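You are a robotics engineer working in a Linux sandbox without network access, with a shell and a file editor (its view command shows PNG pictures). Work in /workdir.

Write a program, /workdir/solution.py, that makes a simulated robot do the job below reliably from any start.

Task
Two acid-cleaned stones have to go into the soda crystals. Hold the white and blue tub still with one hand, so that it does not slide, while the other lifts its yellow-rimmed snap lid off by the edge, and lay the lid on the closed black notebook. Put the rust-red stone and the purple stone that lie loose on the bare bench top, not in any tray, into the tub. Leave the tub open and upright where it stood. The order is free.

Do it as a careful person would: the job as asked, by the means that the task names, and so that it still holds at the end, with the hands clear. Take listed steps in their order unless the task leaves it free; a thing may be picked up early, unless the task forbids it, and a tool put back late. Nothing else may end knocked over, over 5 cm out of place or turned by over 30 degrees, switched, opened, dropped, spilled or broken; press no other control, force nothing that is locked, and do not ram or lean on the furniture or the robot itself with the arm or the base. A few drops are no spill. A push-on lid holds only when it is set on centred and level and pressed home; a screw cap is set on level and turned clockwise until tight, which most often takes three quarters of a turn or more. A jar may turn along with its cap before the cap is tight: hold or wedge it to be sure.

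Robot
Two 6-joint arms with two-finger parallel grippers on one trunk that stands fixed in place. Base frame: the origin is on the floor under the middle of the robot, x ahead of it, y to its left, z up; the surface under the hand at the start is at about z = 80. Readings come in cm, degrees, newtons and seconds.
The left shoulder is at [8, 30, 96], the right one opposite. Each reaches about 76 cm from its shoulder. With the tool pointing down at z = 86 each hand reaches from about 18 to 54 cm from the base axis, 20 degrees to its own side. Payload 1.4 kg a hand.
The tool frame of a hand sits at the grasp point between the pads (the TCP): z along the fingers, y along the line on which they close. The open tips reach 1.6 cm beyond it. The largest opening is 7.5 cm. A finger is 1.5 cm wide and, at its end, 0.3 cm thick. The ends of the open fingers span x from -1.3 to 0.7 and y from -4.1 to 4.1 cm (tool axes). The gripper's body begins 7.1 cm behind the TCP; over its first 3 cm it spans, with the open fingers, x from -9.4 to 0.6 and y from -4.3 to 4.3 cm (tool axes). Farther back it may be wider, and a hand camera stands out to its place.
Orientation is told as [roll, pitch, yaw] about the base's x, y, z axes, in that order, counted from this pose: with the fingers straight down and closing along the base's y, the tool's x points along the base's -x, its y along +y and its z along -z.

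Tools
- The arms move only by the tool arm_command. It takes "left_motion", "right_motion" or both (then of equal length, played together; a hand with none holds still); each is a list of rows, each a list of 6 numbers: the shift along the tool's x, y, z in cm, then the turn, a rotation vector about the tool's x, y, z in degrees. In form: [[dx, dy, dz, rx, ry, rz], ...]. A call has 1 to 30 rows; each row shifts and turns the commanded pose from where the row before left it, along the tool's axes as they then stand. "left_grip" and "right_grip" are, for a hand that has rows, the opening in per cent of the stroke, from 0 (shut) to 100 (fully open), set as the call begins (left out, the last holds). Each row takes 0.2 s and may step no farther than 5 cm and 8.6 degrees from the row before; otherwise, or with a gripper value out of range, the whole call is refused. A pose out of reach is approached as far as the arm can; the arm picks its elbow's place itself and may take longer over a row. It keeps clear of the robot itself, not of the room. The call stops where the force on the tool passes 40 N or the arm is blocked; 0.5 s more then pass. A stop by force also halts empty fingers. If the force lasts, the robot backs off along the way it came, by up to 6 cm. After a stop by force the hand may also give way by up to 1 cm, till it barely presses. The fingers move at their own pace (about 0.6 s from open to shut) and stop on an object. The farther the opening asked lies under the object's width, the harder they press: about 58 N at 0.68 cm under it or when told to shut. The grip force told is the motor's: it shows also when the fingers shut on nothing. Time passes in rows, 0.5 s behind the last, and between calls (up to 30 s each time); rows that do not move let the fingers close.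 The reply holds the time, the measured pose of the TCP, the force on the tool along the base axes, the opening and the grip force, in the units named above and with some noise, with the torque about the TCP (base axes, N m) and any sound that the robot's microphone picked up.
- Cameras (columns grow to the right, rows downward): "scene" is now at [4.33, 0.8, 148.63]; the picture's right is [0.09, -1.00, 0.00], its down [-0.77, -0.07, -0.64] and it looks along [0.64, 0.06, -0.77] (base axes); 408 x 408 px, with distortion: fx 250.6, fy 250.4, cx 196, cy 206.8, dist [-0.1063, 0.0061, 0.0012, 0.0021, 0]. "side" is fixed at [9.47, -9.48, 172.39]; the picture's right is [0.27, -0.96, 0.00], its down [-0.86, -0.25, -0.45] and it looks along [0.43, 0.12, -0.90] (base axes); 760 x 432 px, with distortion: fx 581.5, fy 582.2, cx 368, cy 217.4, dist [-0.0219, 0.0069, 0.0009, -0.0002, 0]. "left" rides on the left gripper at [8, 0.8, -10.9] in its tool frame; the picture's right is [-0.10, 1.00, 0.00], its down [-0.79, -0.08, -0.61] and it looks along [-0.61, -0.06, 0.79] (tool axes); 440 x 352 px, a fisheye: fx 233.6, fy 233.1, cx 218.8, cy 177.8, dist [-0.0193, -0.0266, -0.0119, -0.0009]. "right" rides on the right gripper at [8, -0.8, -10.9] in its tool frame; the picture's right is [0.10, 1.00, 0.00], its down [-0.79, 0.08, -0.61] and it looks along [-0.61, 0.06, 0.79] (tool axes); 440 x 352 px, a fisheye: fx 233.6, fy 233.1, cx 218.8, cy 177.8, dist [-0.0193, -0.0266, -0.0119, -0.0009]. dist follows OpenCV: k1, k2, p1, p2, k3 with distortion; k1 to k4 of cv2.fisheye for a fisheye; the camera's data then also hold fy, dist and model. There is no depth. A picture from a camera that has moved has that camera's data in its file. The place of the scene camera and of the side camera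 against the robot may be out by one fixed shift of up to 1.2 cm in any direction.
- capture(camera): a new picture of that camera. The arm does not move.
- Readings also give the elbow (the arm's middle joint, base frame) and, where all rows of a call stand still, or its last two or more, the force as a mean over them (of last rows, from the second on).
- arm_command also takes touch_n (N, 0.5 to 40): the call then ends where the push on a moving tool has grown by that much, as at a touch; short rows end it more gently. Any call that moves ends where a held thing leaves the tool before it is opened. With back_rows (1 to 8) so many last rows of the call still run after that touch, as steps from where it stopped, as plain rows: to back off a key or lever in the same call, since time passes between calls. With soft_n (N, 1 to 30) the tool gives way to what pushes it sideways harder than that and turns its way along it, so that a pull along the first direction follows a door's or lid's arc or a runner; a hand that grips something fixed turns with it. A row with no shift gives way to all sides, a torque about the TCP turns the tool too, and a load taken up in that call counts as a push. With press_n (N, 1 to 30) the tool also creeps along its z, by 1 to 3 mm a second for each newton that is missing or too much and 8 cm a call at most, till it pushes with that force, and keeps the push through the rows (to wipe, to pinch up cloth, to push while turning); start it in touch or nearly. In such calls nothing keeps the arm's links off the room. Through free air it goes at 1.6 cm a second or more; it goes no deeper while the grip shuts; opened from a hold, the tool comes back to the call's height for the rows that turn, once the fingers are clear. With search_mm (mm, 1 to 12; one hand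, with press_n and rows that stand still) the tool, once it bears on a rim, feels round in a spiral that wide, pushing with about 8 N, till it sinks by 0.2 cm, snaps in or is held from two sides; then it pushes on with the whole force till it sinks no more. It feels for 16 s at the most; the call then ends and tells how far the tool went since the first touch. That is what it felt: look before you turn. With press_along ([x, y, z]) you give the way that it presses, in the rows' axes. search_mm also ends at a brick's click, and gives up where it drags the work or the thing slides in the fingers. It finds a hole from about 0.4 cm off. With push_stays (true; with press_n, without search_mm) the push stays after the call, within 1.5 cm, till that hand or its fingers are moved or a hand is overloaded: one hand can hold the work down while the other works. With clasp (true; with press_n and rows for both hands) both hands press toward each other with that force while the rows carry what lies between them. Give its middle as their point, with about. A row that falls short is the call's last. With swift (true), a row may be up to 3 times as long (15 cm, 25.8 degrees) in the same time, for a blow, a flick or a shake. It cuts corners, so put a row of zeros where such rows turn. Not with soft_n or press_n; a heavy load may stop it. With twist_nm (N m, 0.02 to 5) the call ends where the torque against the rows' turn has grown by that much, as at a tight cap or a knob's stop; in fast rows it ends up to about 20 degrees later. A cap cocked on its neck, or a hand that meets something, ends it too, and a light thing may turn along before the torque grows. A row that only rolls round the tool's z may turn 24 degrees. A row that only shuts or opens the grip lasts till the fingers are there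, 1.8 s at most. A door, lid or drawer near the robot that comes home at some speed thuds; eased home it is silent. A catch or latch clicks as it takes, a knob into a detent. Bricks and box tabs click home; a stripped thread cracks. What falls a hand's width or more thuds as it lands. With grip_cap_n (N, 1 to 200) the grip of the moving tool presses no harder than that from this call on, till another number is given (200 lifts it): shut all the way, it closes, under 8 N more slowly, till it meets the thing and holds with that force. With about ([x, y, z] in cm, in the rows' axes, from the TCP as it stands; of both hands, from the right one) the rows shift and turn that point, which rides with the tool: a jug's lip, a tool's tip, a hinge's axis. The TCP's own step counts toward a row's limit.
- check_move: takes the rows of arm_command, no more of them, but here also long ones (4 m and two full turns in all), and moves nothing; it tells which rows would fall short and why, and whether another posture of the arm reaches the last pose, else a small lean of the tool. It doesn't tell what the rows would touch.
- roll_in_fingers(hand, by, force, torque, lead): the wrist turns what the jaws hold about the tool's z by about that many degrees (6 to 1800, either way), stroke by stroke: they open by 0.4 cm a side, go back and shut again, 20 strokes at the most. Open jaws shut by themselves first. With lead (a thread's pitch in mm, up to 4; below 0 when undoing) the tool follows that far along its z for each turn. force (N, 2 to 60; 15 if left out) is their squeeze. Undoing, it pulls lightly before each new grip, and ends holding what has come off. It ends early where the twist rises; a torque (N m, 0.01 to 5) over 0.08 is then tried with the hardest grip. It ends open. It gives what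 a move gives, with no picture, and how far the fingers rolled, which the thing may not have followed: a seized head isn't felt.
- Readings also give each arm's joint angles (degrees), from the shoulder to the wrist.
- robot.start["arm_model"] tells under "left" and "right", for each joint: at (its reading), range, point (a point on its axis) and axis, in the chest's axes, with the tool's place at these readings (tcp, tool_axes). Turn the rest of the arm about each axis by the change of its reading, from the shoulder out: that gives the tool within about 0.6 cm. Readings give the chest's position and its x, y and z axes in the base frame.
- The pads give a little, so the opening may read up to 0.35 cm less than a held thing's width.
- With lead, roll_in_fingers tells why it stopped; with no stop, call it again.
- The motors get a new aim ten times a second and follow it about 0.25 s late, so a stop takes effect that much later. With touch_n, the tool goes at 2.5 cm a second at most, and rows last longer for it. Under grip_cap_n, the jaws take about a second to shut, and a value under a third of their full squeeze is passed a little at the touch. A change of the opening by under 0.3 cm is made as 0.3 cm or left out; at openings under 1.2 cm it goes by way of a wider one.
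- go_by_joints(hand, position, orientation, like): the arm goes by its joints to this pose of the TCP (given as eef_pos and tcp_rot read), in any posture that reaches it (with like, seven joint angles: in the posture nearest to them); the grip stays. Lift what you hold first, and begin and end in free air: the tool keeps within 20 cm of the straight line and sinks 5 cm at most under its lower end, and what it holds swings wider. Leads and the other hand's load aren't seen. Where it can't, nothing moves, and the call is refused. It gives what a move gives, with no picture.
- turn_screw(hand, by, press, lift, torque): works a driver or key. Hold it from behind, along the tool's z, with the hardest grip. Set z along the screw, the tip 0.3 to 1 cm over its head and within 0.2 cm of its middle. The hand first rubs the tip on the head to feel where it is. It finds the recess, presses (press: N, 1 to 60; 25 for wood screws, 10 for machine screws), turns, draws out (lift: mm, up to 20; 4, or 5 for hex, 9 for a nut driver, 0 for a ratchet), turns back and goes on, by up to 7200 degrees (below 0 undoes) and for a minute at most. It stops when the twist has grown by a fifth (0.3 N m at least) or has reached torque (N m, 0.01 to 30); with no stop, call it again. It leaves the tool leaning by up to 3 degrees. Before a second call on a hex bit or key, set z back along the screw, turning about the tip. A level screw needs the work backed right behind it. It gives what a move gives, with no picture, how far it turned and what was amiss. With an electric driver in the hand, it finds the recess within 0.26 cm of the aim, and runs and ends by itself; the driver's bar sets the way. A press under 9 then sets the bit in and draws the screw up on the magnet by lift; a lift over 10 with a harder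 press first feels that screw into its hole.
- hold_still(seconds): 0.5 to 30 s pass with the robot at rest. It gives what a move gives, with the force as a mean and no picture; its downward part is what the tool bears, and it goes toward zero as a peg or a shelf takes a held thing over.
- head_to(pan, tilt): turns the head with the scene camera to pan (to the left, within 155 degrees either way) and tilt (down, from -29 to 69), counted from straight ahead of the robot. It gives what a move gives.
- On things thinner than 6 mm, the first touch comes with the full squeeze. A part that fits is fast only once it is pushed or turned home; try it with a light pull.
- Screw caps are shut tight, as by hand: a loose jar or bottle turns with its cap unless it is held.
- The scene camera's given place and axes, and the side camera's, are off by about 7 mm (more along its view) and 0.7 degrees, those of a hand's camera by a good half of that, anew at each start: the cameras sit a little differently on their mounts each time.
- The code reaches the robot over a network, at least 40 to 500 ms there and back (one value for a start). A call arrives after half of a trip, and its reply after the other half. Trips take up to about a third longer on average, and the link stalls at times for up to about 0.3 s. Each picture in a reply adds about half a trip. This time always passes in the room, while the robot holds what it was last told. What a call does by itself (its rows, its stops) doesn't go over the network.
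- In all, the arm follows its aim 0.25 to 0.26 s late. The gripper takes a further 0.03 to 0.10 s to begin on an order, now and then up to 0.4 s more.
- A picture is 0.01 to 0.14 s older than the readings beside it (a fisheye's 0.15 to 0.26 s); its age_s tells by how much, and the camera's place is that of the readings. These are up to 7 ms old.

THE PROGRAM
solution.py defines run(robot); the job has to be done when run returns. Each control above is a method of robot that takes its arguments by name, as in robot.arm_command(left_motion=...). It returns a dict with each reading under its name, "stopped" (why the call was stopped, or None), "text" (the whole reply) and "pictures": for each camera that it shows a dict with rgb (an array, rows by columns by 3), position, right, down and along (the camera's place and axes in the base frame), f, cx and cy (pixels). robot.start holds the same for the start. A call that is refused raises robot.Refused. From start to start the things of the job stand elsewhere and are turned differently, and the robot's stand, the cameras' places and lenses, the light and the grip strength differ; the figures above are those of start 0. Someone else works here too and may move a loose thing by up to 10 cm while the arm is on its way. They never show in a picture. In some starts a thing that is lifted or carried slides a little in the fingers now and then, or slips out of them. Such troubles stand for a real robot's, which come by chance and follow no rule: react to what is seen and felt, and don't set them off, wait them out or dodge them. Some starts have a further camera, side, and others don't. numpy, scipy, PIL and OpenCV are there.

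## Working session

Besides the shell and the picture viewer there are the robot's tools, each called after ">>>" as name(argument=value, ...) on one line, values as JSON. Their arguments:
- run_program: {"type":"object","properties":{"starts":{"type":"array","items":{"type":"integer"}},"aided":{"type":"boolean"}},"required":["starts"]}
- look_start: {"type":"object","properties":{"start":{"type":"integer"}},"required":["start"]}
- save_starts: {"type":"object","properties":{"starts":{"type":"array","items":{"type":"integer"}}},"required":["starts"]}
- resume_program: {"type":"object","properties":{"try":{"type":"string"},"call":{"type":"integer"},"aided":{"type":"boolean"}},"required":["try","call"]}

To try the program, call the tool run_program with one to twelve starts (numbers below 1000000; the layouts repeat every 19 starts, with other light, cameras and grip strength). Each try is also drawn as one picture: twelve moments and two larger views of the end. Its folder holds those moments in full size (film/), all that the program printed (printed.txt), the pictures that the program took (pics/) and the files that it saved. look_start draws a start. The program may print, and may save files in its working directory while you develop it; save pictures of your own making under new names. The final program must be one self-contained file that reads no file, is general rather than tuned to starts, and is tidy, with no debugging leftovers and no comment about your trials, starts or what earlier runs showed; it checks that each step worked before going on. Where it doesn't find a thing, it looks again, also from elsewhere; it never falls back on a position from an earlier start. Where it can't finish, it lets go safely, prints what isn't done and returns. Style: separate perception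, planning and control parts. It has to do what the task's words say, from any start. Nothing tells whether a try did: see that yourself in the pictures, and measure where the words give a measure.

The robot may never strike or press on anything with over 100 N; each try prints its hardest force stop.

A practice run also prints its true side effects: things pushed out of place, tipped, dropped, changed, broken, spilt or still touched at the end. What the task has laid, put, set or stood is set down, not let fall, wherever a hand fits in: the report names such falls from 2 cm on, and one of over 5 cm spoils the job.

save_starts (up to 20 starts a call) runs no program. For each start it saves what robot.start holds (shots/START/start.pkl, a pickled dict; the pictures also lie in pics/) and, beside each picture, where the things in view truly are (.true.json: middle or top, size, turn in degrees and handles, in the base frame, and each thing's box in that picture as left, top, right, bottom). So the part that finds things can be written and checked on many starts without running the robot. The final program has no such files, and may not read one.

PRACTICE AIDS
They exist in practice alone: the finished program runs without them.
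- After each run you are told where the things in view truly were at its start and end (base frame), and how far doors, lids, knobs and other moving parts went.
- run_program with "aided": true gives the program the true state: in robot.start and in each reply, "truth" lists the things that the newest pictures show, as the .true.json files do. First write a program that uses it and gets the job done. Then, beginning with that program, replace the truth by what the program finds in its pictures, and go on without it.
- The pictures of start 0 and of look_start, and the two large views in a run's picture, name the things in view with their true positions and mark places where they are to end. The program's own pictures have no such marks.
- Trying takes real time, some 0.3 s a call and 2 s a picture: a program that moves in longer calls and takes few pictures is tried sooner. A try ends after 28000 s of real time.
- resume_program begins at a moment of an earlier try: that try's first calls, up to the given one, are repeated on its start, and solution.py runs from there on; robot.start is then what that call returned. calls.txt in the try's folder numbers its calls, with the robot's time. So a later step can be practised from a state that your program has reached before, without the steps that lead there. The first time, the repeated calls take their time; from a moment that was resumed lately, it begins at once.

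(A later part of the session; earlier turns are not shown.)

View /workdir/v/m0.png

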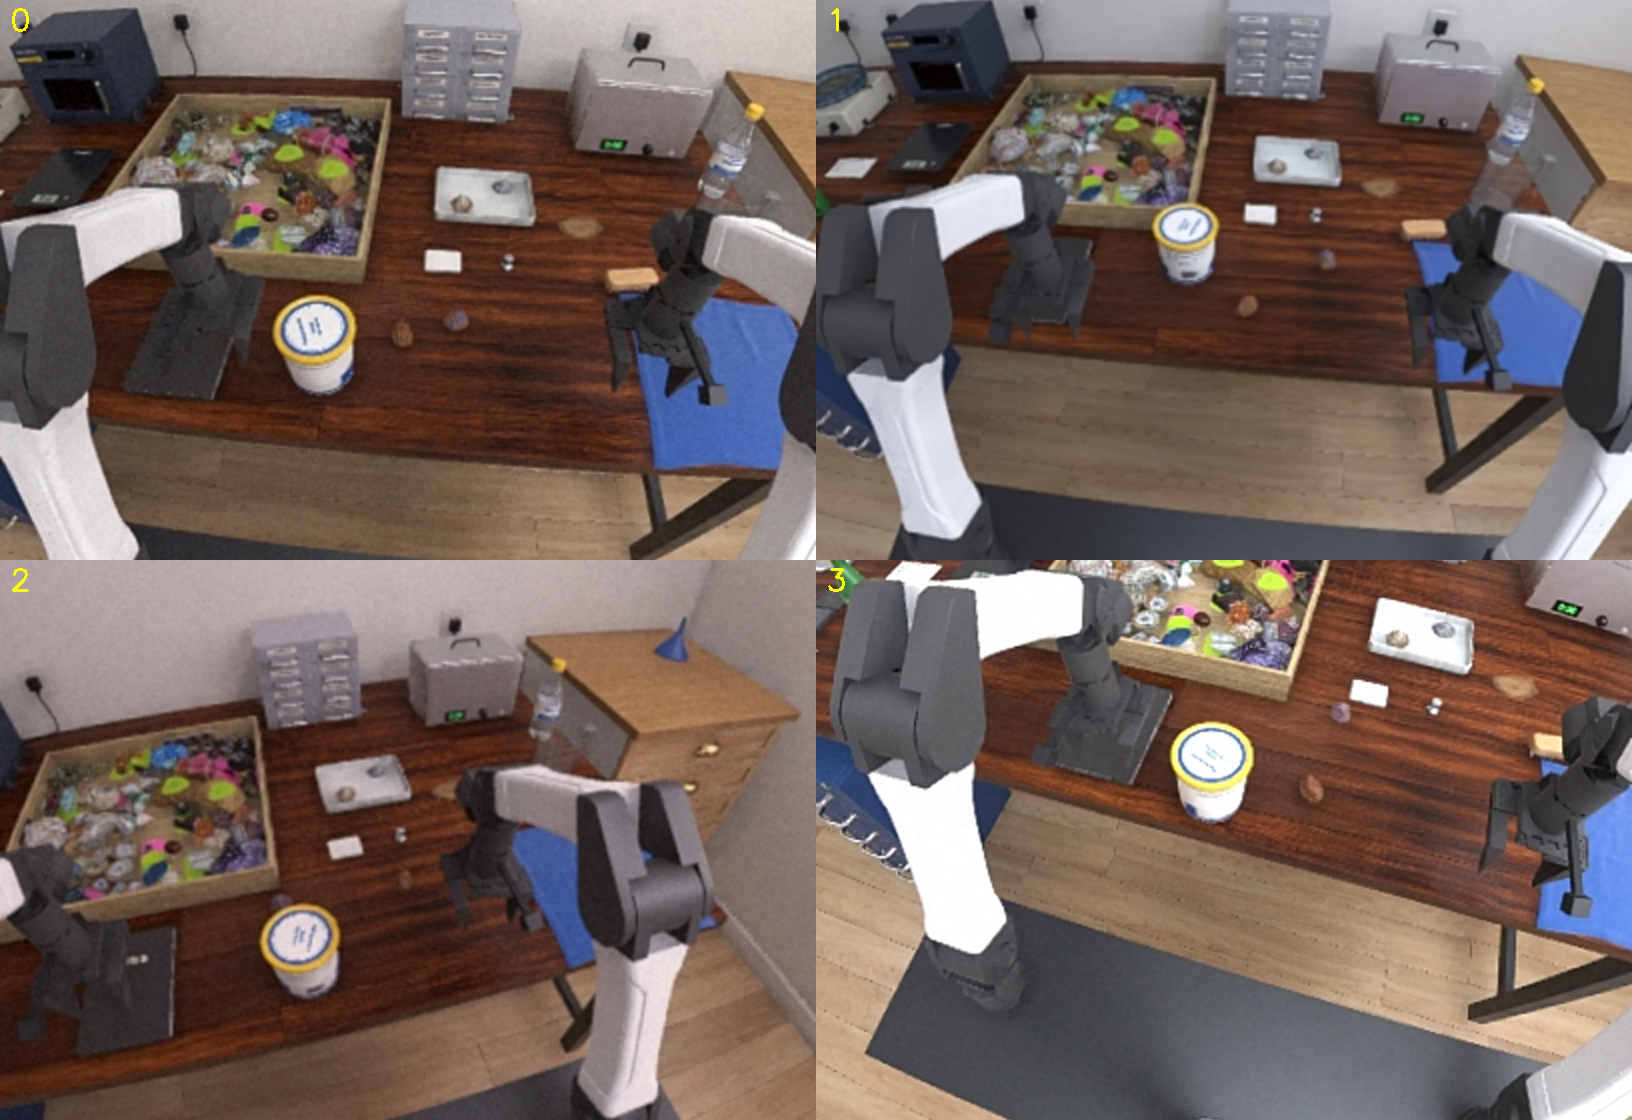

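View /workdir/v/m1.png

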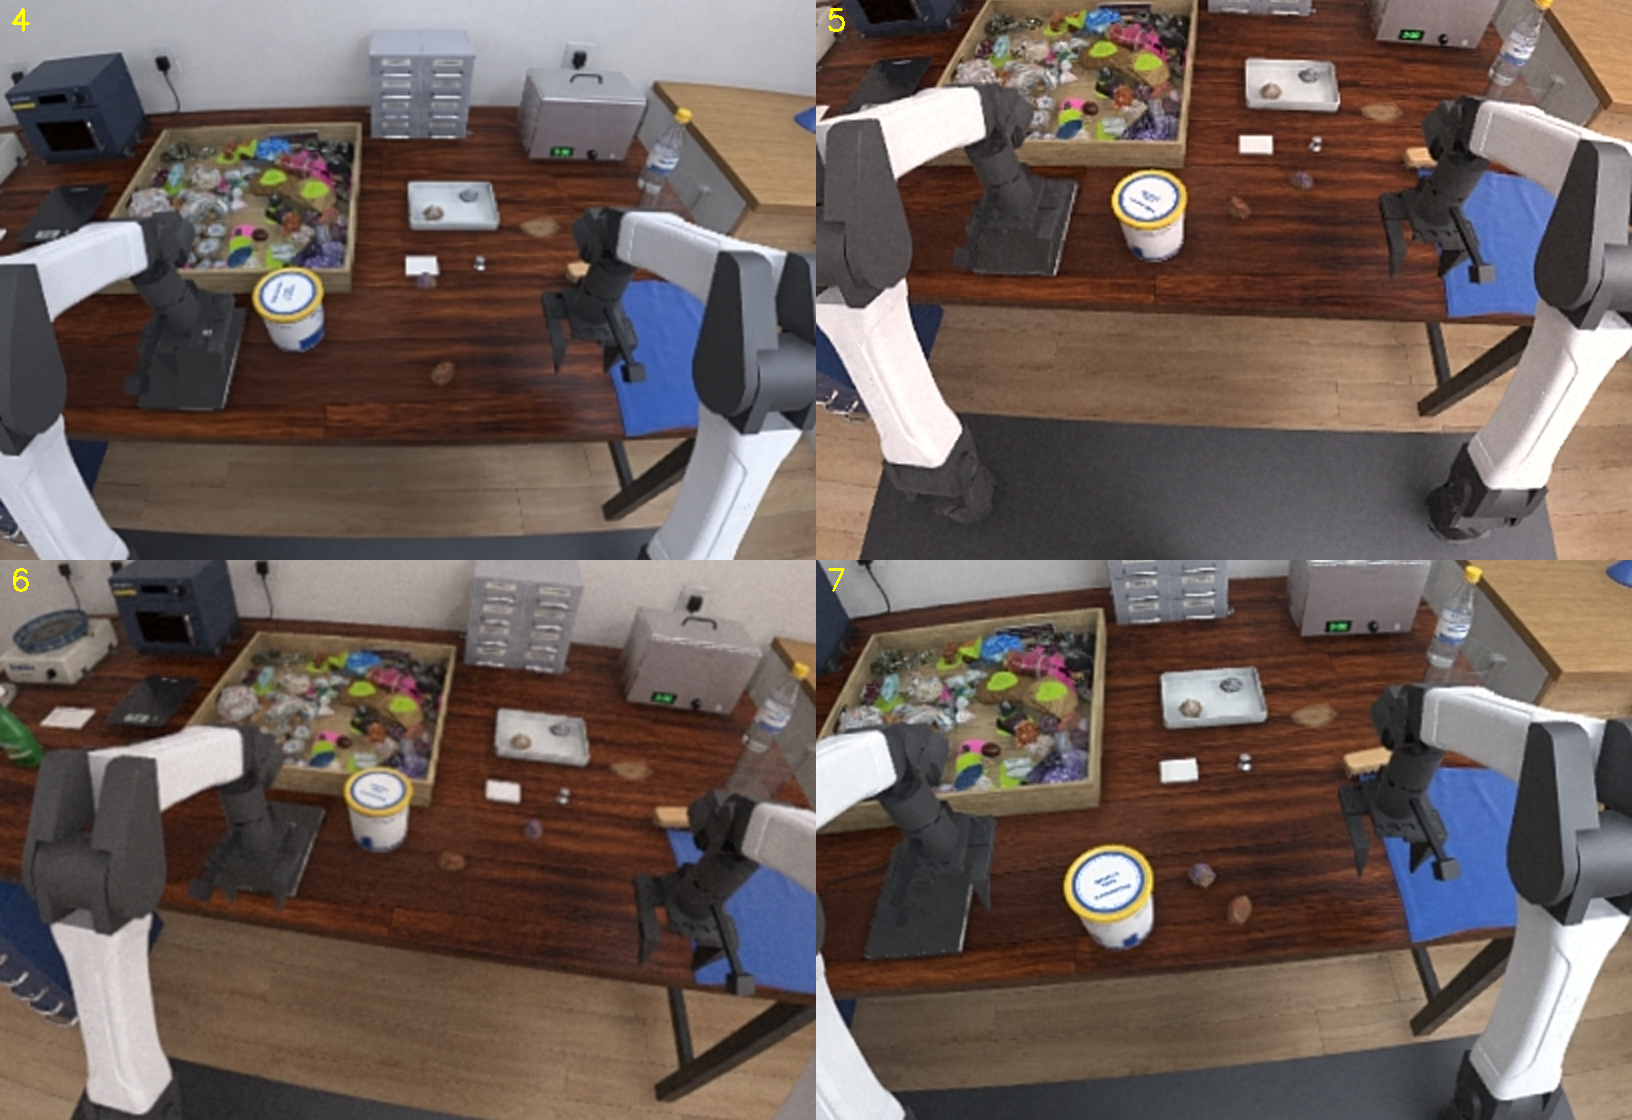

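```bash
cd /workdir; cat > crop.py <<'E'
import pickle,cv2,numpy as np,sys,json
def load(i): return pickle.load(open(f'shots/{i}/start.pkl','rb'))
ims=[]
for i,c in [(0,'left'),(9,'left'),(12,'left'),(4,'left'),(0,'side'),(7,'side'),(3,'side'),(1,'side')]:
    im=load(i)['pictures'][c]['rgb'][...,::-1].copy()
    T={t['name']:t for t in json.load(open(f'shots/{i}/pics/000_{c}.true.json'))['things']}
    b=np.array([T[n]['box'] for n in ['lid','soda crystals tub'] if n in T and 'box' in T[n]])
    cx=(b[:,0].min()+b[:,2].max())/2; cy=(b[:,1].min()+b[:,3].max())/2
    r=100 if c=='left' else 55
    M=np.array([[200/r,0,200-cx*200/r],[0,200/r,200-cy*200/r]])
    ims.append(cv2.warpAffine(im,M,(400,400),flags=cv2.INTER_CUBIC))
cv2.imwrite('v/a.png',np.vstack([np.hstack(ims[:4]),np.hstack(ims[4:])]))
for i in range(19):
    s=load(i); print(i,[(c,p['rgb'].shape,p['f'],p['position']) for c,p in s['pictures'].items() if c in('side','left')])
E
python3 crop.py
```

```text
0 [('left', (352, 440, 3), 233.6, array([31.59, 31.13, 99.82])), ('side', (432, 760, 3), 581.5, array([  9.47,  -9.48, 172.39]))]
1 [('left', (352, 440, 3), 233.6, array([31.77, 31.16, 99.5 ])), ('side', (432, 760, 3), 581.5, array([ 34.91, -22.71, 175.56]))]
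2 [('left', (352, 440, 3), 233.6, array([31.78, 31.06, 99.43])), ('side', (432, 760, 3), 581.5, array([ 14.57,  19.16, 176.55]))]
3 [('left', (352, 440, 3), 233.6, array([31.73, 31.11, 99.49])), ('side', (432, 760, 3), 486.4, array([ 19.1 ,   7.5 , 174.38]))]
4 [('left', (352, 440, 3), 233.6, array([31.55, 30.88, 99.92])), ('side', (432, 760, 3), 556.7, array([ 23.34,   4.27, 176.32]))]
5 [('left', (352, 440, 3), 233.6, array([31.75, 30.87, 99.47])), ('side', (432, 760, 3), 581.5, array([ 38.4 ,  -7.68, 178.66]))]
6 [('left', (352, 440, 3), 233.6, array([31.87, 30.89, 99.38])), ('side', (432, 760, 3), 581.5, array([ 32.91,  -8.69, 178.23]))]
7 [('left', (352, 440, 3), 233.6, array([31.8 , 30.94, 99.51])), ('side', (432, 760, 3), 581.5, array([ 12.  ,  -5.57, 176.79]))]
8 [('left', (352, 440, 3), 233.6, array([31.76, 30.92, 99.49])), ('side', (432, 760, 3), 563.9, array([ 34.23,  -8.7 , 178.23]))]
9 [('left', (352, 440, 3), 233.6, array([22.61, 30.89, 99.55])), ('side', (432, 760, 3), 516.0, array([ 30.  ,  -8.58, 179.25]))]
10 [('left', (352, 440, 3), 233.6, array([ 31.65,  31.08, 100.44])), ('side', (432, 760, 3), 581.5, array([ 46.  ,   6.44, 179.26]))]
11 [('left', (352, 440, 3), 233.6, array([31.93, 31.08, 99.21])), ('side', (432, 760, 3), 581.5, array([ 34.73, -10.69, 177.99]))]
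12 [('left', (352, 440, 3), 233.6, array([ 31.88,  30.91, 100.62])), ('side', (432, 760, 3), 493.5, array([ 24.46, -14.97, 177.03]))]
13 [('left', (352, 440, 3), 233.6, array([31.6 , 31.19, 99.83])), ('side', (432, 760, 3), 581.5, array([ 43.01,  27.75, 174.42]))]
14 [('left', (352, 440, 3), 233.6, array([31.81, 30.91, 99.49])), ('side', (432, 760, 3), 581.5, array([ 62.58,  11.83, 173.91]))]
15 [('left', (352, 440, 3), 233.6, array([31.71, 30.94, 99.45])), ('side', (432, 760, 3), 581.5, array([ 29.92,   2.69, 177.67]))]
16 [('left', (352, 440, 3), 233.6, array([31.78, 30.85, 99.39])), ('side', (432, 760, 3), 581.5, array([ 38.89,   5.31, 178.56]))]
17 [('left', (352, 440, 3), 233.6, array([31.74, 31.1 , 99.49])), ('side', (432, 760, 3), 529.3, array([ 22.49,  -0.64, 178.08]))]
18 [('left', (352, 440, 3), 233.6, array([31.71, 30.89, 99.44])), ('side', (432, 760, 3), 581.5, array([ 27.74,  11.59, 176.11]))]
```

View /workdir/v/a.png

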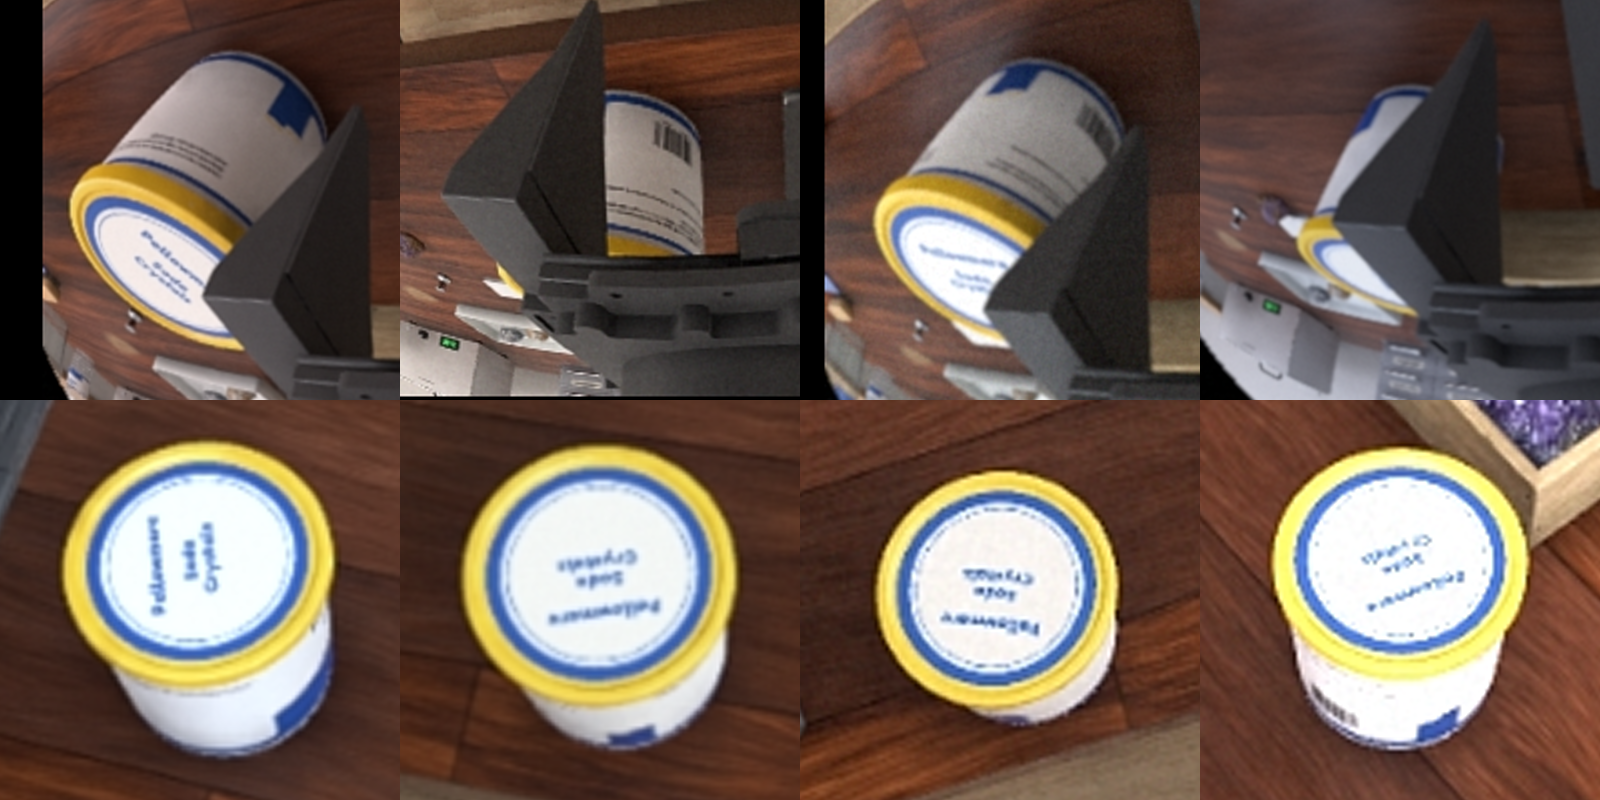

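```bash
mkdir -p /workdir/dev && cd /workdir/dev && cat > kin.py <<'E'
import numpy as np, pickle
from scipy.spatial.transform import Rotation as Rot
R0=np.diag([-1.,1.,-1.])
def rot(v): return Rot.from_rotvec(v).as_matrix()
def from_rpy(r): return Rot.from_euler('xyz',r,degrees=True).as_matrix()@R0
def to_rpy(R): return Rot.from_matrix(R@R0.T).as_euler('xyz',degrees=True)
class Kin:
    def __init__(s,m,chest=(0,0,96)):
        k=[i for i,a in enumerate(m['axis']) if np.linalg.norm(a)>.5]
        s.k=k
        s.at=np.array(m['at'])[k]; s.rng=np.array(m['range'])[k]
        s.pt=np.array(m['point'])[k]+chest; s.ax=np.array(m['axis'])[k]
        s.ax/=np.linalg.norm(s.ax,axis=1)[:,None]
        s.tcp=np.array(m['tcp'])+chest; s.R=Rot.from_matrix(np.array(m['tool_axes']).T).as_matrix()
    def fk(s,q,full=False):
        R=np.eye(3); t=np.zeros(3); P=[];A=[]
        for i in range(6):
            P.append(R@s.pt[i]+t); A.append(R@s.ax[i])
            a=s.ax[i]; th=np.radians(q[i]-s.at[i])
            K=np.array([[0,-a[2],a[1]],[a[2],0,-a[0]],[-a[1],a[0],0]])
            r=np.eye(3)+np.sin(th)*K+(1-np.cos(th))*K@K
            t=t+R@(s.pt[i]-r@s.pt[i]); R=R@r
        p=R@s.tcp+t
        if full: return p,R@s.R,np.array(P),np.array(A)
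        return p,R@s.R
    def ik(s,p,R,q0=None,n=60,margin=2):
        q=np.array(s.at if q0 is None else q0,float)
        for _ in range(n):
            pp,RR,P,A=s.fk(q,True)
            e=np.r_[p-pp,20*Rot.from_matrix(R@RR.T).as_rotvec()]
            if np.linalg.norm(e)<.02: break
            J=np.vstack([np.cross(A,pp-P).T,20*A.T])
            dq=np.degrees(np.linalg.solve(J.T@J+1.0*np.eye(6),J.T@e))
            dq*=min(1,20/abs(dq).max())
            q=np.clip(q+dq,s.rng[:,0]+margin,s.rng[:,1]-margin)
        return q,np.linalg.norm(e)
def frame(z,x):
    z=np.array(z,float);z/=np.linalg.norm(z); x=np.array(x,float); x=x-z*(x@z); x/=np.linalg.norm(x)
    return np.c_[x,np.cross(z,x),z]
if __name__=='__main__':
    s=pickle.load(open('../shots/0/start.pkl','rb'))
    L=Kin(s['arm_model']['left']);Rr=Kin(s['arm_model']['right'])
    print(from_rpy(s['left_tcp_rot']).round(3),L.R.round(3))
    for K in (L,Rr):
        p,R,P,A=K.fk([0,0,90,0,90,0],True); print(p.round(2),R.round(2),P.round(2),A.round(2))
    np.set_printoptions(precision=0,suppress=True,linewidth=200)
    for tub in [(39.9,8.7),(43,-.4),(45,22),(64,15.7),(63,11.7),(55.7,6.6),(50,12)]:
        c=np.array([*tub,0])
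        print('tub',tub)
        for az in (0,-20,-40,-60,-80,-100):
            d=np.array([np.cos(np.radians(az)),np.sin(np.radians(az)),0]); out=[]
            for tilt in (0,15):
              for sg in (1,-1):
                z=d*np.cos(np.radians(tilt))+[0,0,-np.sin(np.radians(tilt))]
                R=frame(z,sg*np.cross(d,[0,0,1]))
                q,e=L.ik(c-d*7.1+[0,0,90.6],R,[0,20,90,0,90,sg*90])
                out.append(f'{tilt} {sg}: '+(str(q) if e<.1 else '--'))
            print('  L',az,*out)
        for az in (20,40,60,80,100,120):
            d=np.array([np.cos(np.radians(az)),np.sin(np.radians(az)),0]); out=[]
            for tilt in (30,45):
              for sg in (1,-1):
                z=d*np.cos(np.radians(tilt))+[0,0,-np.sin(np.radians(tilt))]
                R=frame(z,[0,0,sg])
                q,e=min((Rr.ik(c-d*5+[0,0,86],R,[0,20,90,0,90,r]) for r in (-90,0,90)),key=lambda a:a[1])
                out.append(f'{tilt} {"up" if sg>0 else "dn"}: '+(str(q) if e<.1 else '--'))
            print('  R',az,*out)
E
python3 kin.py
```

```text
[[-1.     0.002 -0.009]
 [ 0.002  1.    -0.007]
 [ 0.009 -0.007 -1.   ]] [[-1.     0.001 -0.009]
 [ 0.001  1.    -0.007]
 [ 0.009 -0.007 -1.   ]]
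[ 56.53  30.   124.  ] [[-0. -0.  1.]
 [-0.  1.  0.]
 [-1. -0. -0.]] [[  6.    30.    91.91]
 [  8.    30.    96.  ]
 [  8.    30.   122.4 ]
 [ 32.5   30.   128.4 ]
 [ 39.9   30.   132.36]
 [ 43.43  30.   128.41]] [[ 0.  0. -1.]
 [-0.  1.  0.]
 [-0.  1.  0.]
 [-0.  1.  0.]
 [-0. -0.  1.]
 [-1. -0.  0.]]
[ 56.53 -30.   124.  ] [[-0.  0.  1.]
 [ 0.  1. -0.]
 [-1.  0. -0.]] [[  6.   -30.    91.91]
 [  8.   -30.    96.  ]
 [  8.   -30.   122.4 ]
 [ 32.5  -30.   128.4 ]
 [ 39.91 -30.   132.35]
 [ 43.43 -30.01 128.4 ]] [[ 0.  0.  1.]
 [ 0.  1.  0.]
 [ 0.  1. -0.]
 [ 0.  1.  0.]
 [-0.  0. -1.]
 [ 1. -0. -0.]]
tub (39.9, 8.7)
  L 0 0 1: -- 0 -1: -- 15 1: [ 58.   8. 168. -59. 145. 112.] 15 -1: [ 67.  17. 148. -40. 153. -58.]
  L -20 0 1: -- 0 -1: -- 15 1: -- 15 -1: [ 59.  12. 168. -71. 127. -78.]
  L -40 0 1: -- 0 -1: -- 15 1: [  9.  12. 171. -75.  60.  81.] 15 -1: --
  L -60 0 1: -- 0 -1: -- 15 1: [ -2.  16. 153. -49.  31.  64.] 15 -1: [  11.    8.  171.  -67.   43. -107.]
  L -80 0 1: -- 0 -1: -- 15 1: [ -4.  26. 123.   9.  16.  23.] 15 -1: --
  L -100 0 1: -- 0 -1: -- 15 1: -- 15 -1: --
  R 20 30 up: -- 30 dn: [ 62.  25. 122. -19. 125.  24.] 45 up: -- 45 dn: [ 58.  27. 108.   7. 116.  29.]
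  R 40 30 up: -- 30 dn: [ 53.  21. 131. -31. 101.   7.] 45 up: -- 45 dn: [ 52.  22. 116.  -3.  98.   8.]
  R 60 30 up: -- 30 dn: [ 43.  21. 131. -31.  76.  -9.] 45 up: -- 45 dn: [ 45.  23. 115.  -2.  79. -11.]
  R 80 30 up: -- 30 dn: [ 35.  26. 120. -17.  52. -26.] 45 up: -- 45 dn: [ 39.  27. 107.   9.  62. -32.]
  R 100 30 up: -- 30 dn: [ 31.  36.  99.  14.  36. -53.] 45 up: [ 27.  40.  98.  25.  47. 114.] 45 dn: [ 35.  37.  89.  32.  50. -57.]
  R 120 30 up: [24. 68. 55. 67. 31. 78.] 30 dn: [ 29.  57.  58.  66.  30. -91.] 45 up: [26. 61. 59. 64. 45. 85.] 45 dn: [ 33.  54.  57.  65.  45. -85.]
tub (43, -0.4)
  L 0 0 1: -- 0 -1: [ 69.  46. 127. -83. 159. -90.] 15 1: [ 62.  20. 145. -46. 148. 116.] 15 -1: [ 68.  31. 124. -28. 154. -57.]
  L -20 0 1: -- 0 -1: -- 15 1: [ 48.  18. 158. -70. 117.  98.] 15 -1: [ 63.  23. 146. -59. 131. -77.]
  L -40 0 1: -- 0 -1: -- 15 1: [ 29.  19. 158. -71.  79.  87.] 15 -1: [ 49.  19. 158. -72.  99. -88.]
  L -60 0 1: -- 0 -1: -- 15 1: [ 16.  23. 145. -58.  47.  76.] 15 -1: [ 30.  18. 158. -69.  61. -98.]
  L -80 0 1: [ 10.  47. 126. -83.  20.  90.] 0 -1: -- 15 1: [ 10.  31. 122. -26.  25.  55.] 15 -1: --
  L -100 0 1: -- 0 -1: -- 15 1: [10. 52. 75. 51. 15.  2.] 15 -1: --
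  R 20 30 up: -- 30 dn: [ 49.  16. 138. -30. 115.  15.] 45 up: -- 45 dn: [ 46.  16. 124.  -2. 108.  19.]
  R 40 30 up: -- 30 dn: [ 38.  14. 142. -36.  88.  -1.] 45 up: -- 45 dn: [ 38.  14. 127.  -7.  89.  -1.]
  R 60 30 up: -- 30 dn: [ 27.  16. 137. -28.  62. -18.] 45 up: -- 45 dn: [ 31.  17. 123.  -1.  70. -22.]
  R 80 30 up: -- 30 dn: [ 20.  23. 122.  -6.  42. -40.] 45 up: -- 45 dn: [ 25.  24. 110.  16.  55. -45.]
  R 100 30 up: [12. 48. 95. 35. 30. 93.] 30 dn: [ 18.  37.  94.  36.  31. -75.] 45 up: [14. 42. 94. 40. 45. 96.] 45 dn: [ 22.  36.  89.  43.  46. -73.]
  R 120 30 up: -- 30 dn: -- 45 up: [15. 64. 52. 78. 47. 69.] 45 dn: [  22.   54.   58.   76.   46. -101.]
tub (45, 22)
  L 0 0 1: -- 0 -1: -- 15 1: -- 15 -1: [ 38.  12. 169. -72. 127. -79.]
  L -20 0 1: -- 0 -1: -- 15 1: [-12.  11. 171. -75.  59.  81.] 15 -1: --
  L -40 0 1: -- 0 -1: -- 15 1: [-23.  15. 153. -48.  31.  63.] 15 -1: [ -11.    8.  171.  -66.   42. -108.]
  L -60 0 1: -- 0 -1: -- 15 1: [-25.  27. 122.  12.  16.  20.] 15 -1: --
  L -80 0 1: -- 0 -1: -- 15 1: -- 15 -1: --
  L -100 0 1: -- 0 -1: -- 15 1: -- 15 -1: --
  R 20 30 up: -- 30 dn: [ 64.  51.  76.   2. 127.  25.] 45 up: -- 45 dn: [ 61.  59.  52.  33. 118.  32.]
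  R 40 30 up: -- 30 dn: [ 58.  44.  90. -13. 105.   9.] 45 up: -- 45 dn: [ 57.  50.  69.  17. 102.  12.]
  R 60 30 up: -- 30 dn: [ 51.  43.  92. -15.  82.  -5.] 45 up: -- 45 dn: [51. 49. 71. 15. 84. -6.]
  R 80 30 up: -- 30 dn: [ 44.  48.  82.  -5.  60. -20.] 45 up: -- 45 dn: [ 46.  55.  59.  26.  67. -25.]
  R 100 30 up: -- 30 dn: [ 40.  61.  54.  24.  41. -41.] 45 up: -- 45 dn: --
  R 120 30 up: -- 30 dn: -- 45 up: -- 45 dn: --
tub (64, 15.7)
  L 0 0 1: -- 0 -1: [ 29.  48. 122. -80. 119. -90.] 15 1: [ 16.  32. 130. -57. 105.  94.] 15 -1: [ 28.  36. 121. -50. 117. -82.]
  L -20 0 1: [  3.  46. 127. -83.  73.  90.] 0 -1: [ 17.  45. 131. -86.  87. -90.] 15 1: [  3.  34. 126. -55.  74.  86.] 15 -1: [ 17.  32. 130. -57.  87. -91.]
  L -40 0 1: [ -6.  52. 112. -73.  44.  90.] 0 -1: [  4.  46. 128. -84.  54. -90.] 15 1: [ -5.  41. 110. -40.  47.  75.] 15 -1: [   4.   33.  127.  -52.   56. -101.]
  L -60 0 1: [-10.  62.  86. -59.  20.  90.] 0 -1: [ -5.  51. 113. -74.  25. -90.] 15 1: [-9. 53. 81. -7. 26. 56.] 15 -1: --
  L -80 0 1: -- 0 -1: -- 15 1: -- 15 -1: --
  L -100 0 1: -- 0 -1: -- 15 1: -- 15 -1: --
  R 20 30 up: -- 30 dn: [ 44.  68.  44.  10. 110.  12.] 45 up: -- 45 dn: --
  R 40 30 up: -- 30 dn: [38. 64. 53.  3. 88. -1.] 45 up: -- 45 dn: --
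  R 60 30 up: -- 30 dn: [ 32.  71.  39.  14.  66. -15.] 45 up: -- 45 dn: --
  R 80 30 up: -- 30 dn: -- 45 up: -- 45 dn: --
  R 100 30 up: -- 30 dn: -- 45 up: -- 45 dn: --
  R 120 30 up: -- 30 dn: -- 45 up: -- 45 dn: --
tub (63, 11.7)
  L 0 0 1: [ 23.  45. 130. -86. 113.  90.] 0 -1: [ 34.  49. 119. -78. 124. -90.] 15 1: [ 22.  32. 129. -56. 112.  96.] 15 -1: [ 34.  37. 118. -48. 123. -80.]
  L -20 0 1: [  9.  46. 129. -84.  79.  90.] 0 -1: [ 23.  45. 130. -85.  93. -90.] 15 1: [ 10.  33. 128. -56.  80.  87.] 15 -1: [ 23.  33. 129. -57.  93. -89.]
  L -40 0 1: [ -0.  50. 115. -76.  50.  90.] 0 -1: [ 10.  46. 129. -85.  60. -90.] 15 1: [  0.  39. 114. -44.  52.  78.] 15 -1: [ 11.  33. 128. -54.  62. -98.]
  L -60 0 1: [ -5.  60.  92. -62.  25.  90.] 0 -1: [ -0.  50. 116. -76.  30. -90.] 15 1: [ -5.  50.  88. -16.  29.  61.] 15 -1: [   1.   37.  114.  -34.   34. -114.]
  L -80 0 1: [ -6.  76.  55. -40.   4.  89.] 0 -1: [ -5.  59.  93. -62.   5. -90.] 15 1: -- 15 -1: --
  L -100 0 1: -- 0 -1: -- 15 1: -- 15 -1: --
  R 20 30 up: -- 30 dn: [ 41.  57.  66.  -1. 108.  11.] 45 up: -- 45 dn: [ 40.  76.  19.  42. 104.  14.]
  R 40 30 up: -- 30 dn: [35. 55. 70. -5. 86. -3.] 45 up: -- 45 dn: [35. 68. 34. 32. 87. -3.]
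  R 60 30 up: -- 30 dn: [ 29.  60.  59.   4.  63. -17.] 45 up: -- 45 dn: --
  R 80 30 up: -- 30 dn: -- 45 up: -- 45 dn: --
  R 100 30 up: -- 30 dn: -- 45 up: -- 45 dn: --
  R 120 30 up: -- 30 dn: -- 45 up: -- 45 dn: --
tub (55.7, 6.6)
  L 0 0 1: -- 0 -1: [ 47.  47. 125. -82. 137. -90.] 15 1: [ 36.  27. 139. -58. 124. 100.] 15 -1: [ 46.  34. 124. -46. 134. -75.]
  L -20 0 1: -- 0 -1: -- 15 1: [ 21.  26. 142. -64.  91.  90.] 15 -1: [ 37.  28. 139. -61. 106. -86.]
  L -40 0 1: -- 0 -1: -- 15 1: [  8.  30. 133. -56.  60.  81.] 15 -1: [ 22.  26. 143. -63.  73. -95.]
  L -60 0 1: [  1.  50. 115. -76.  31.  90.] 0 -1: -- 15 1: [  2.  38. 113. -34.  35.  67.] 15 -1: [   9.   28.  133.  -49.   42. -108.]
  L -80 0 1: [ -1.  61.  89. -60.   9.  90.] 0 -1: [  1.  50. 116. -76.  11. -90.] 15 1: [-0. 53. 76. 19. 18. 34.] 15 -1: --
  L -100 0 1: -- 0 -1: -- 15 1: -- 15 -1: --
  R 20 30 up: -- 30 dn: [ 42.  39. 100. -17. 109.  12.] 45 up: -- 45 dn: [ 41.  43.  81.  12. 105.  15.]
  R 40 30 up: -- 30 dn: [ 35.  37. 103. -21.  86.  -3.] 45 up: -- 45 dn: [35. 42. 84.  9. 87. -3.]
  R 60 30 up: -- 30 dn: [ 28.  41.  96. -12.  63. -17.] 45 up: -- 45 dn: [ 30.  45.  77.  17.  69. -22.]
  R 80 30 up: -- 30 dn: [ 23.  50.  76.  11.  43. -38.] 45 up: -- 45 dn: [ 26.  56.  55.  38.  55. -44.]
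  R 100 30 up: -- 30 dn: -- 45 up: -- 45 dn: --
  R 120 30 up: -- 30 dn: -- 45 up: -- 45 dn: --
tub (50, 12)
  L 0 0 1: -- 0 -1: -- 15 1: [ 33.  18. 158. -68. 122. 100.] 15 -1: [ 47.  23. 144. -56. 135. -74.]
  L -20 0 1: -- 0 -1: -- 15 1: [ 14.  18. 159. -73.  84.  88.] 15 -1: [ 34.  19. 158. -71. 104. -86.]
  L -40 0 1: -- 0 -1: -- 15 1: [ -1.  22. 148. -61.  51.  78.] 15 -1: [ 15.  18. 160. -71.  66. -97.]
  L -60 0 1: [ -8.  45. 130. -85.  22.  90.] 0 -1: -- 15 1: [ -7.  29. 127. -32.  27.  59.] 15 -1: [   0.   19.  148.  -49.   33. -114.]
  L -80 0 1: -- 0 -1: -- 15 1: [-7. 46. 86. 37. 15. 11.] 15 -1: --
  L -100 0 1: -- 0 -1: -- 15 1: -- 15 -1: --
  R 20 30 up: -- 30 dn: [ 52.  39.  99. -14. 118.  18.] 45 up: -- 45 dn: [ 50.  43.  81.  15. 111.  22.]
  R 40 30 up: -- 30 dn: [ 45.  36. 106. -22.  94.   3.] 45 up: -- 45 dn: [45. 40. 88.  8. 93.  3.]
  R 60 30 up: -- 30 dn: [ 37.  37. 103. -18.  71. -12.] 45 up: -- 45 dn: [ 39.  41.  84.  11.  75. -15.]
  R 80 30 up: -- 30 dn: [ 31.  44.  88.  -1.  50. -30.] 45 up: -- 45 dn: [ 34.  49.  70.  26.  60. -36.]
  R 100 30 up: [ 23.  65.  61.  32.  33. 116.] 30 dn: [ 28.  60.  54.  38.  35. -57.] 45 up: [ 25.  65.  51.  49.  47. 111.] 45 dn: [ 32.  70.  27.  62.  49. -61.]
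  R 120 30 up: -- 30 dn: -- 45 up: -- 45 dn: --
```

```bash
cd /workdir/dev && cat > base0.py <<'E'
import numpy as np, pickle, time, cv2
from scipy.spatial.transform import Rotation as Rot
np.set_printoptions(precision=2,suppress=True,linewidth=200)
R0=np.diag([-1.,1.,-1.])
def rot(v): return Rot.from_rotvec(v).as_matrix()
def rotvec(R): return Rot.from_matrix(R).as_rotvec()
def from_rpy(r): return Rot.from_euler('xyz',r,degrees=True).as_matrix()@R0
def to_rpy(R): return Rot.from_matrix(R@R0.T).as_euler('xyz',degrees=True)
def frame(z,x):
    z=np.array(z,float);z/=np.linalg.norm(z); x=np.array(x,float); x=x-z*(x@z); x/=np.linalg.norm(x)
    return np.c_[x,np.cross(z,x),z]
def rows_between(p0,R0_,p1,R1,step=3.,turn=6.,n=None):
    w=rotvec(R0_.T@R1)
    n=n or max(1,int(np.ceil(max(np.linalg.norm(p1-p0)/step,np.degrees(np.linalg.norm(w))/turn))))
    return [list(map(float,np.r_[(R0_@rot(w*i/n)).T@(p1-p0)/n,np.degrees(w)/n])) for i in range(n)]
E
cat base0.py > ../solution.py; cat >> ../solution.py <<'E'
def run(robot):
    def show(tag,r):
        print(tag,r['t'],r['left_eef_pos'],r['left_tcp_rot'],r['left_ft_force'],r['right_eef_pos'],r['right_tcp_rot'],r['right_ft_force'],r['stopped'],list(r['pictures']))
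    show('start',robot.start)
    print([a for a in dir(robot) if not a.startswith('_')])
    Z=[0,0,0,0,0,0]
    r=robot.arm_command(left_motion=[Z],right_motion=[Z]); show('zero',r); print(r['text']); print(list(r))
    r=robot.arm_command(left_motion=[Z],right_motion=[Z]); show('zero',r)
    up=[0,0,-3,0,0,0]; dn=[0,0,3,0,0,0]
    for k in range(2):
        r=robot.arm_command(left_motion=[up]*4,right_motion=[up]*4); show('up',r)
        r=robot.hold_still(seconds=1); show('hold',r)
        r=robot.arm_command(left_motion=[dn]*2,right_motion=[dn]*2); show('dn',r)
        r=robot.arm_command(left_motion=[Z],right_motion=[Z]); show('zero',r)
    for k in range(8):
        r=robot.arm_command(left_motion=[[0,0,.2,0,0,0]],right_motion=[[.2,0,0,0,0,0]]); show('small',r)
    for k in range(8):
        r=robot.arm_command(left_motion=[[0,0,-.2,0,0,0]],right_motion=[[0,.2,0,0,0,0]]); show('small',r)
    print(robot.check_move(left_motion=[[-40,0,0,0,0,0]])['text'])
    r=robot.go_by_joints(hand='left',position=[30,45,105],orientation=[0,0,30]); show('gbj',r); print(r['text'])
    r=robot.go_by_joints(hand='right',position=[30,-45,105],orientation=[0,0,-30]); show('gbj',r)
    r=robot.head_to(pan=0,tilt=55); show('head',r)
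    r=robot.capture(camera='scene'); print(r['text'],list(r))
    r=robot.capture(camera='left')
E
```

```text
(no output)
```

>>> run_program(starts=[0], aided=true)

```text
start 0: the program crashed; ended at 31 s after 28 calls; force stops 0; side effects: none; picture: runs/002_start0/film.png
truly, at the start (base frame, cm): soda crystals tub middle [44.2, 16.5, 85.4], turned 25.0 degrees; field-found jasper middle [51.2, 4.4, 81.4], turned -169.0 degrees; field-found fluorite middle [54.9, -4.7, 81.4], turned 132.0 degrees; lid middle [44.2, 16.5, 90.6], turned 25.0 degrees; notebook middle [47.0, 40.0, 80.6], turned -90.0 degrees; microfibre cloth middle [48.1, -50.1, 80.3], its own corners [[31.5, -33.1, 80.3], [31.3, -65.5, 80.4], [63.6, -66.3, 80.3], [63.8, -34.0, 80.5]], 100% lying open; nail brush middle [66.0, -36.0, 81.7], turned -80.0 degrees; green stilbite note middle [66.2, 33.4, 80.8], its own corners [[64.0, 36.4, 80.8], [63.9, 30.6, 80.8], [69.1, 31.7, 80.8], [68.8, 35.5, 80.8]], 100% lying open; peach stilbite on basalt middle [66.8, 33.2, 82.0], turned -90.0 degrees; green bismuth note middle [67.4, 27.0, 80.8], its own corners [[65.1, 29.3, 80.9], [64.6, 25.1, 80.8], [69.8, 24.3, 80.8], [69.6, 29.8, 80.8]], 100% lying open; bismuth crystal middle [67.2, 25.6, 81.6], turned -90.0 degrees; red agate geode middle [66.5, 40.5, 81.9], turned -90.0 degrees; big amethyst cluster middle [66.2, 17.7, 82.9], turned -90.0 degrees; alabaster slab middle [70.9, 27.0, 81.4], turned -90.0 degrees; long dark amethyst middle [70.5, 20.9, 82.4], turned -90.0 degrees; blue agate slice middle [71.4, 36.5, 81.1], turned -90.0 degrees
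truly, at the end (base frame, cm): soda crystals tub middle [44.2, 16.5, 85.4], turned 25.0 degrees; field-found jasper middle [51.2, 4.4, 81.4], turned -169.0 degrees; field-found fluorite middle [54.9, -4.7, 81.4], turned 132.0 degrees; lid middle [44.2, 16.5, 90.6], turned 25.0 degrees; notebook middle [47.0, 40.0, 80.6], turned -90.0 degrees; microfibre cloth middle [48.1, -50.1, 80.3], its own corners [[31.5, -33.1, 80.3], [31.3, -65.5, 80.4], [63.6, -66.3, 80.3], [63.8, -34.0, 80.5]], 100% lying open; peach stilbite on basalt middle [66.8, 33.2, 82.0], turned -90.0 degrees; green stilbite note middle [66.2, 33.4, 80.8], its own corners [[64.0, 36.4, 80.8], [63.9, 30.6, 80.8], [69.1, 31.7, 80.8], [68.8, 35.5, 80.8]], 100% lying open; green bismuth note middle [67.4, 27.0, 80.8], its own corners [[65.1, 29.3, 80.9], [64.6, 25.1, 80.8], [69.8, 24.3, 80.8], [69.6, 29.8, 80.8]], 100% lying open; bismuth crystal middle [67.2, 25.6, 81.6], turned -90.0 degrees; red agate geode middle [66.5, 40.5, 81.9], turned -90.0 degrees; nail brush middle [66.0, -36.0, 81.7], turned -80.0 degrees; big amethyst cluster middle [66.2, 17.7, 82.9], turned -90.0 degrees; alabaster slab middle [70.9, 27.0, 81.4], turned -90.0 degrees; long dark amethyst middle [70.5, 20.9, 82.4], turned -90.0 degrees; dark blue dyed geode half middle [66.1, 49.9, 81.7], turned -90.0 degrees
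3] [-0.4, 0.8, -0.1] [3.2, 0.4, 0.1] [38.92, -29.98, 94.96] [0.4, -0.1, 0.2] [4.1, -0.4, 2.1] None []
small 18.7 [39.6, 30.06, 93.59] [-0.4, 0.8, -0.1] [3.7, 0.8, 0.1] [38.81, -30.02, 95.04] [0.4, -0.2, 0.1] [4.3, 0.0, 1.0] None []
small 19.8 [39.57, 30.02, 93.38] [-0.4, 0.9, -0.1] [2.3, 0.6, 1.1] [38.56, -30.04, 95.07] [0.4, -0.2, 0.1] [6.4, 0.7, 1.3] None []
small 20.9 [39.56, 30.01, 93.25] [-0.4, 0.8, -0.1] [4.0, -0.2, 1.3] [38.37, -29.98, 95.03] [0.4, -0.2, 0.2] [5.2, 0.0, 1.2] None []
small 21.9 [39.58, 30.11, 93.05] [-0.4, 0.7, 0.0] [6.1, 0.7, 1.3] [38.23, -29.99, 94.98] [0.4, -0.2, 0.2] [7.6, 0.8, 1.8] None []
small 22.9 [39.56, 30.07, 93.05] [-0.4, 0.7, -0.1] [1.2, -0.1, -0.1] [38.22, -29.94, 94.97] [0.4, -0.1, 0.2] [3.7, 0.4, 1.2] None []
small 24.0 [39.41, 30.09, 93.07] [-0.4, 1.1, 0.0] [-1.1, 0.7, -1.7] [38.2, -29.73, 94.89] [0.4, -0.1, 0.2] [2.6, -0.7, 0.8] None []
small 25.1 [39.37, 30.05, 93.22] [-0.4, 1.2, 0.0] [-2.8, 0.4, -2.2] [38.2, -29.49, 94.92] [0.4, -0.1, 0.2] [3.8, -0.8, 0.2] None []
small 26.1 [39.38, 30.02, 93.42] [-0.4, 1.2, -0.1] [-1.6, -0.5, -2.4] [38.21, -29.29, 94.89] [0.4, -0.1, 0.3] [4.2, 0.1, 1.3] None []
small 27.2 [39.45, 30.04, 93.57] [-0.4, 1.1, -0.1] [2.6, 0.5, -0.5] [38.21, -29.15, 94.9] [0.4, -0.1, 0.3] [4.4, -0.7, 0.6] None []
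small 28.2 [39.37, 30.02, 93.68] [-0.4, 1.3, -0.1] [-0.9, 0.1, -2.2] [38.2, -28.88, 94.9] [0.5, -0.1, 0.3] [4.2, -0.2, 1.0] None []
small 29.3 [39.43, 30.04, 93.91] [-0.4, 1.3, -0.1] [-0.9, 0.9, -2.0] [38.19, -28.67, 94.92] [0.5, -0.1, 0.2] [4.5, -0.3, 0.0] None []
small 30.4 [39.45, 30.04, 94.13] [-0.4, 1.2, -0.1] [-1.1, -0.8, -1.9] [38.15, -28.53, 94.92] [0.5, -0.1, 0.2] [2.9, 0.1, -1.3] None []
left hand would fall short: row 1 (row 1: joint 4 at its end (1 is at the shoulder); short by 31.6 cm and 0.0 degrees; no clear posture reaches the last pose from here)
Traceback (most recent call last):
  File "solution.py", line 35, in run
    r=robot.go_by_joints(hand='left',position=[30,45,105],orientation=[0,0,30]); show('gbj',r); print(r['text'])
Refused: it found no way there; nothing moved
```

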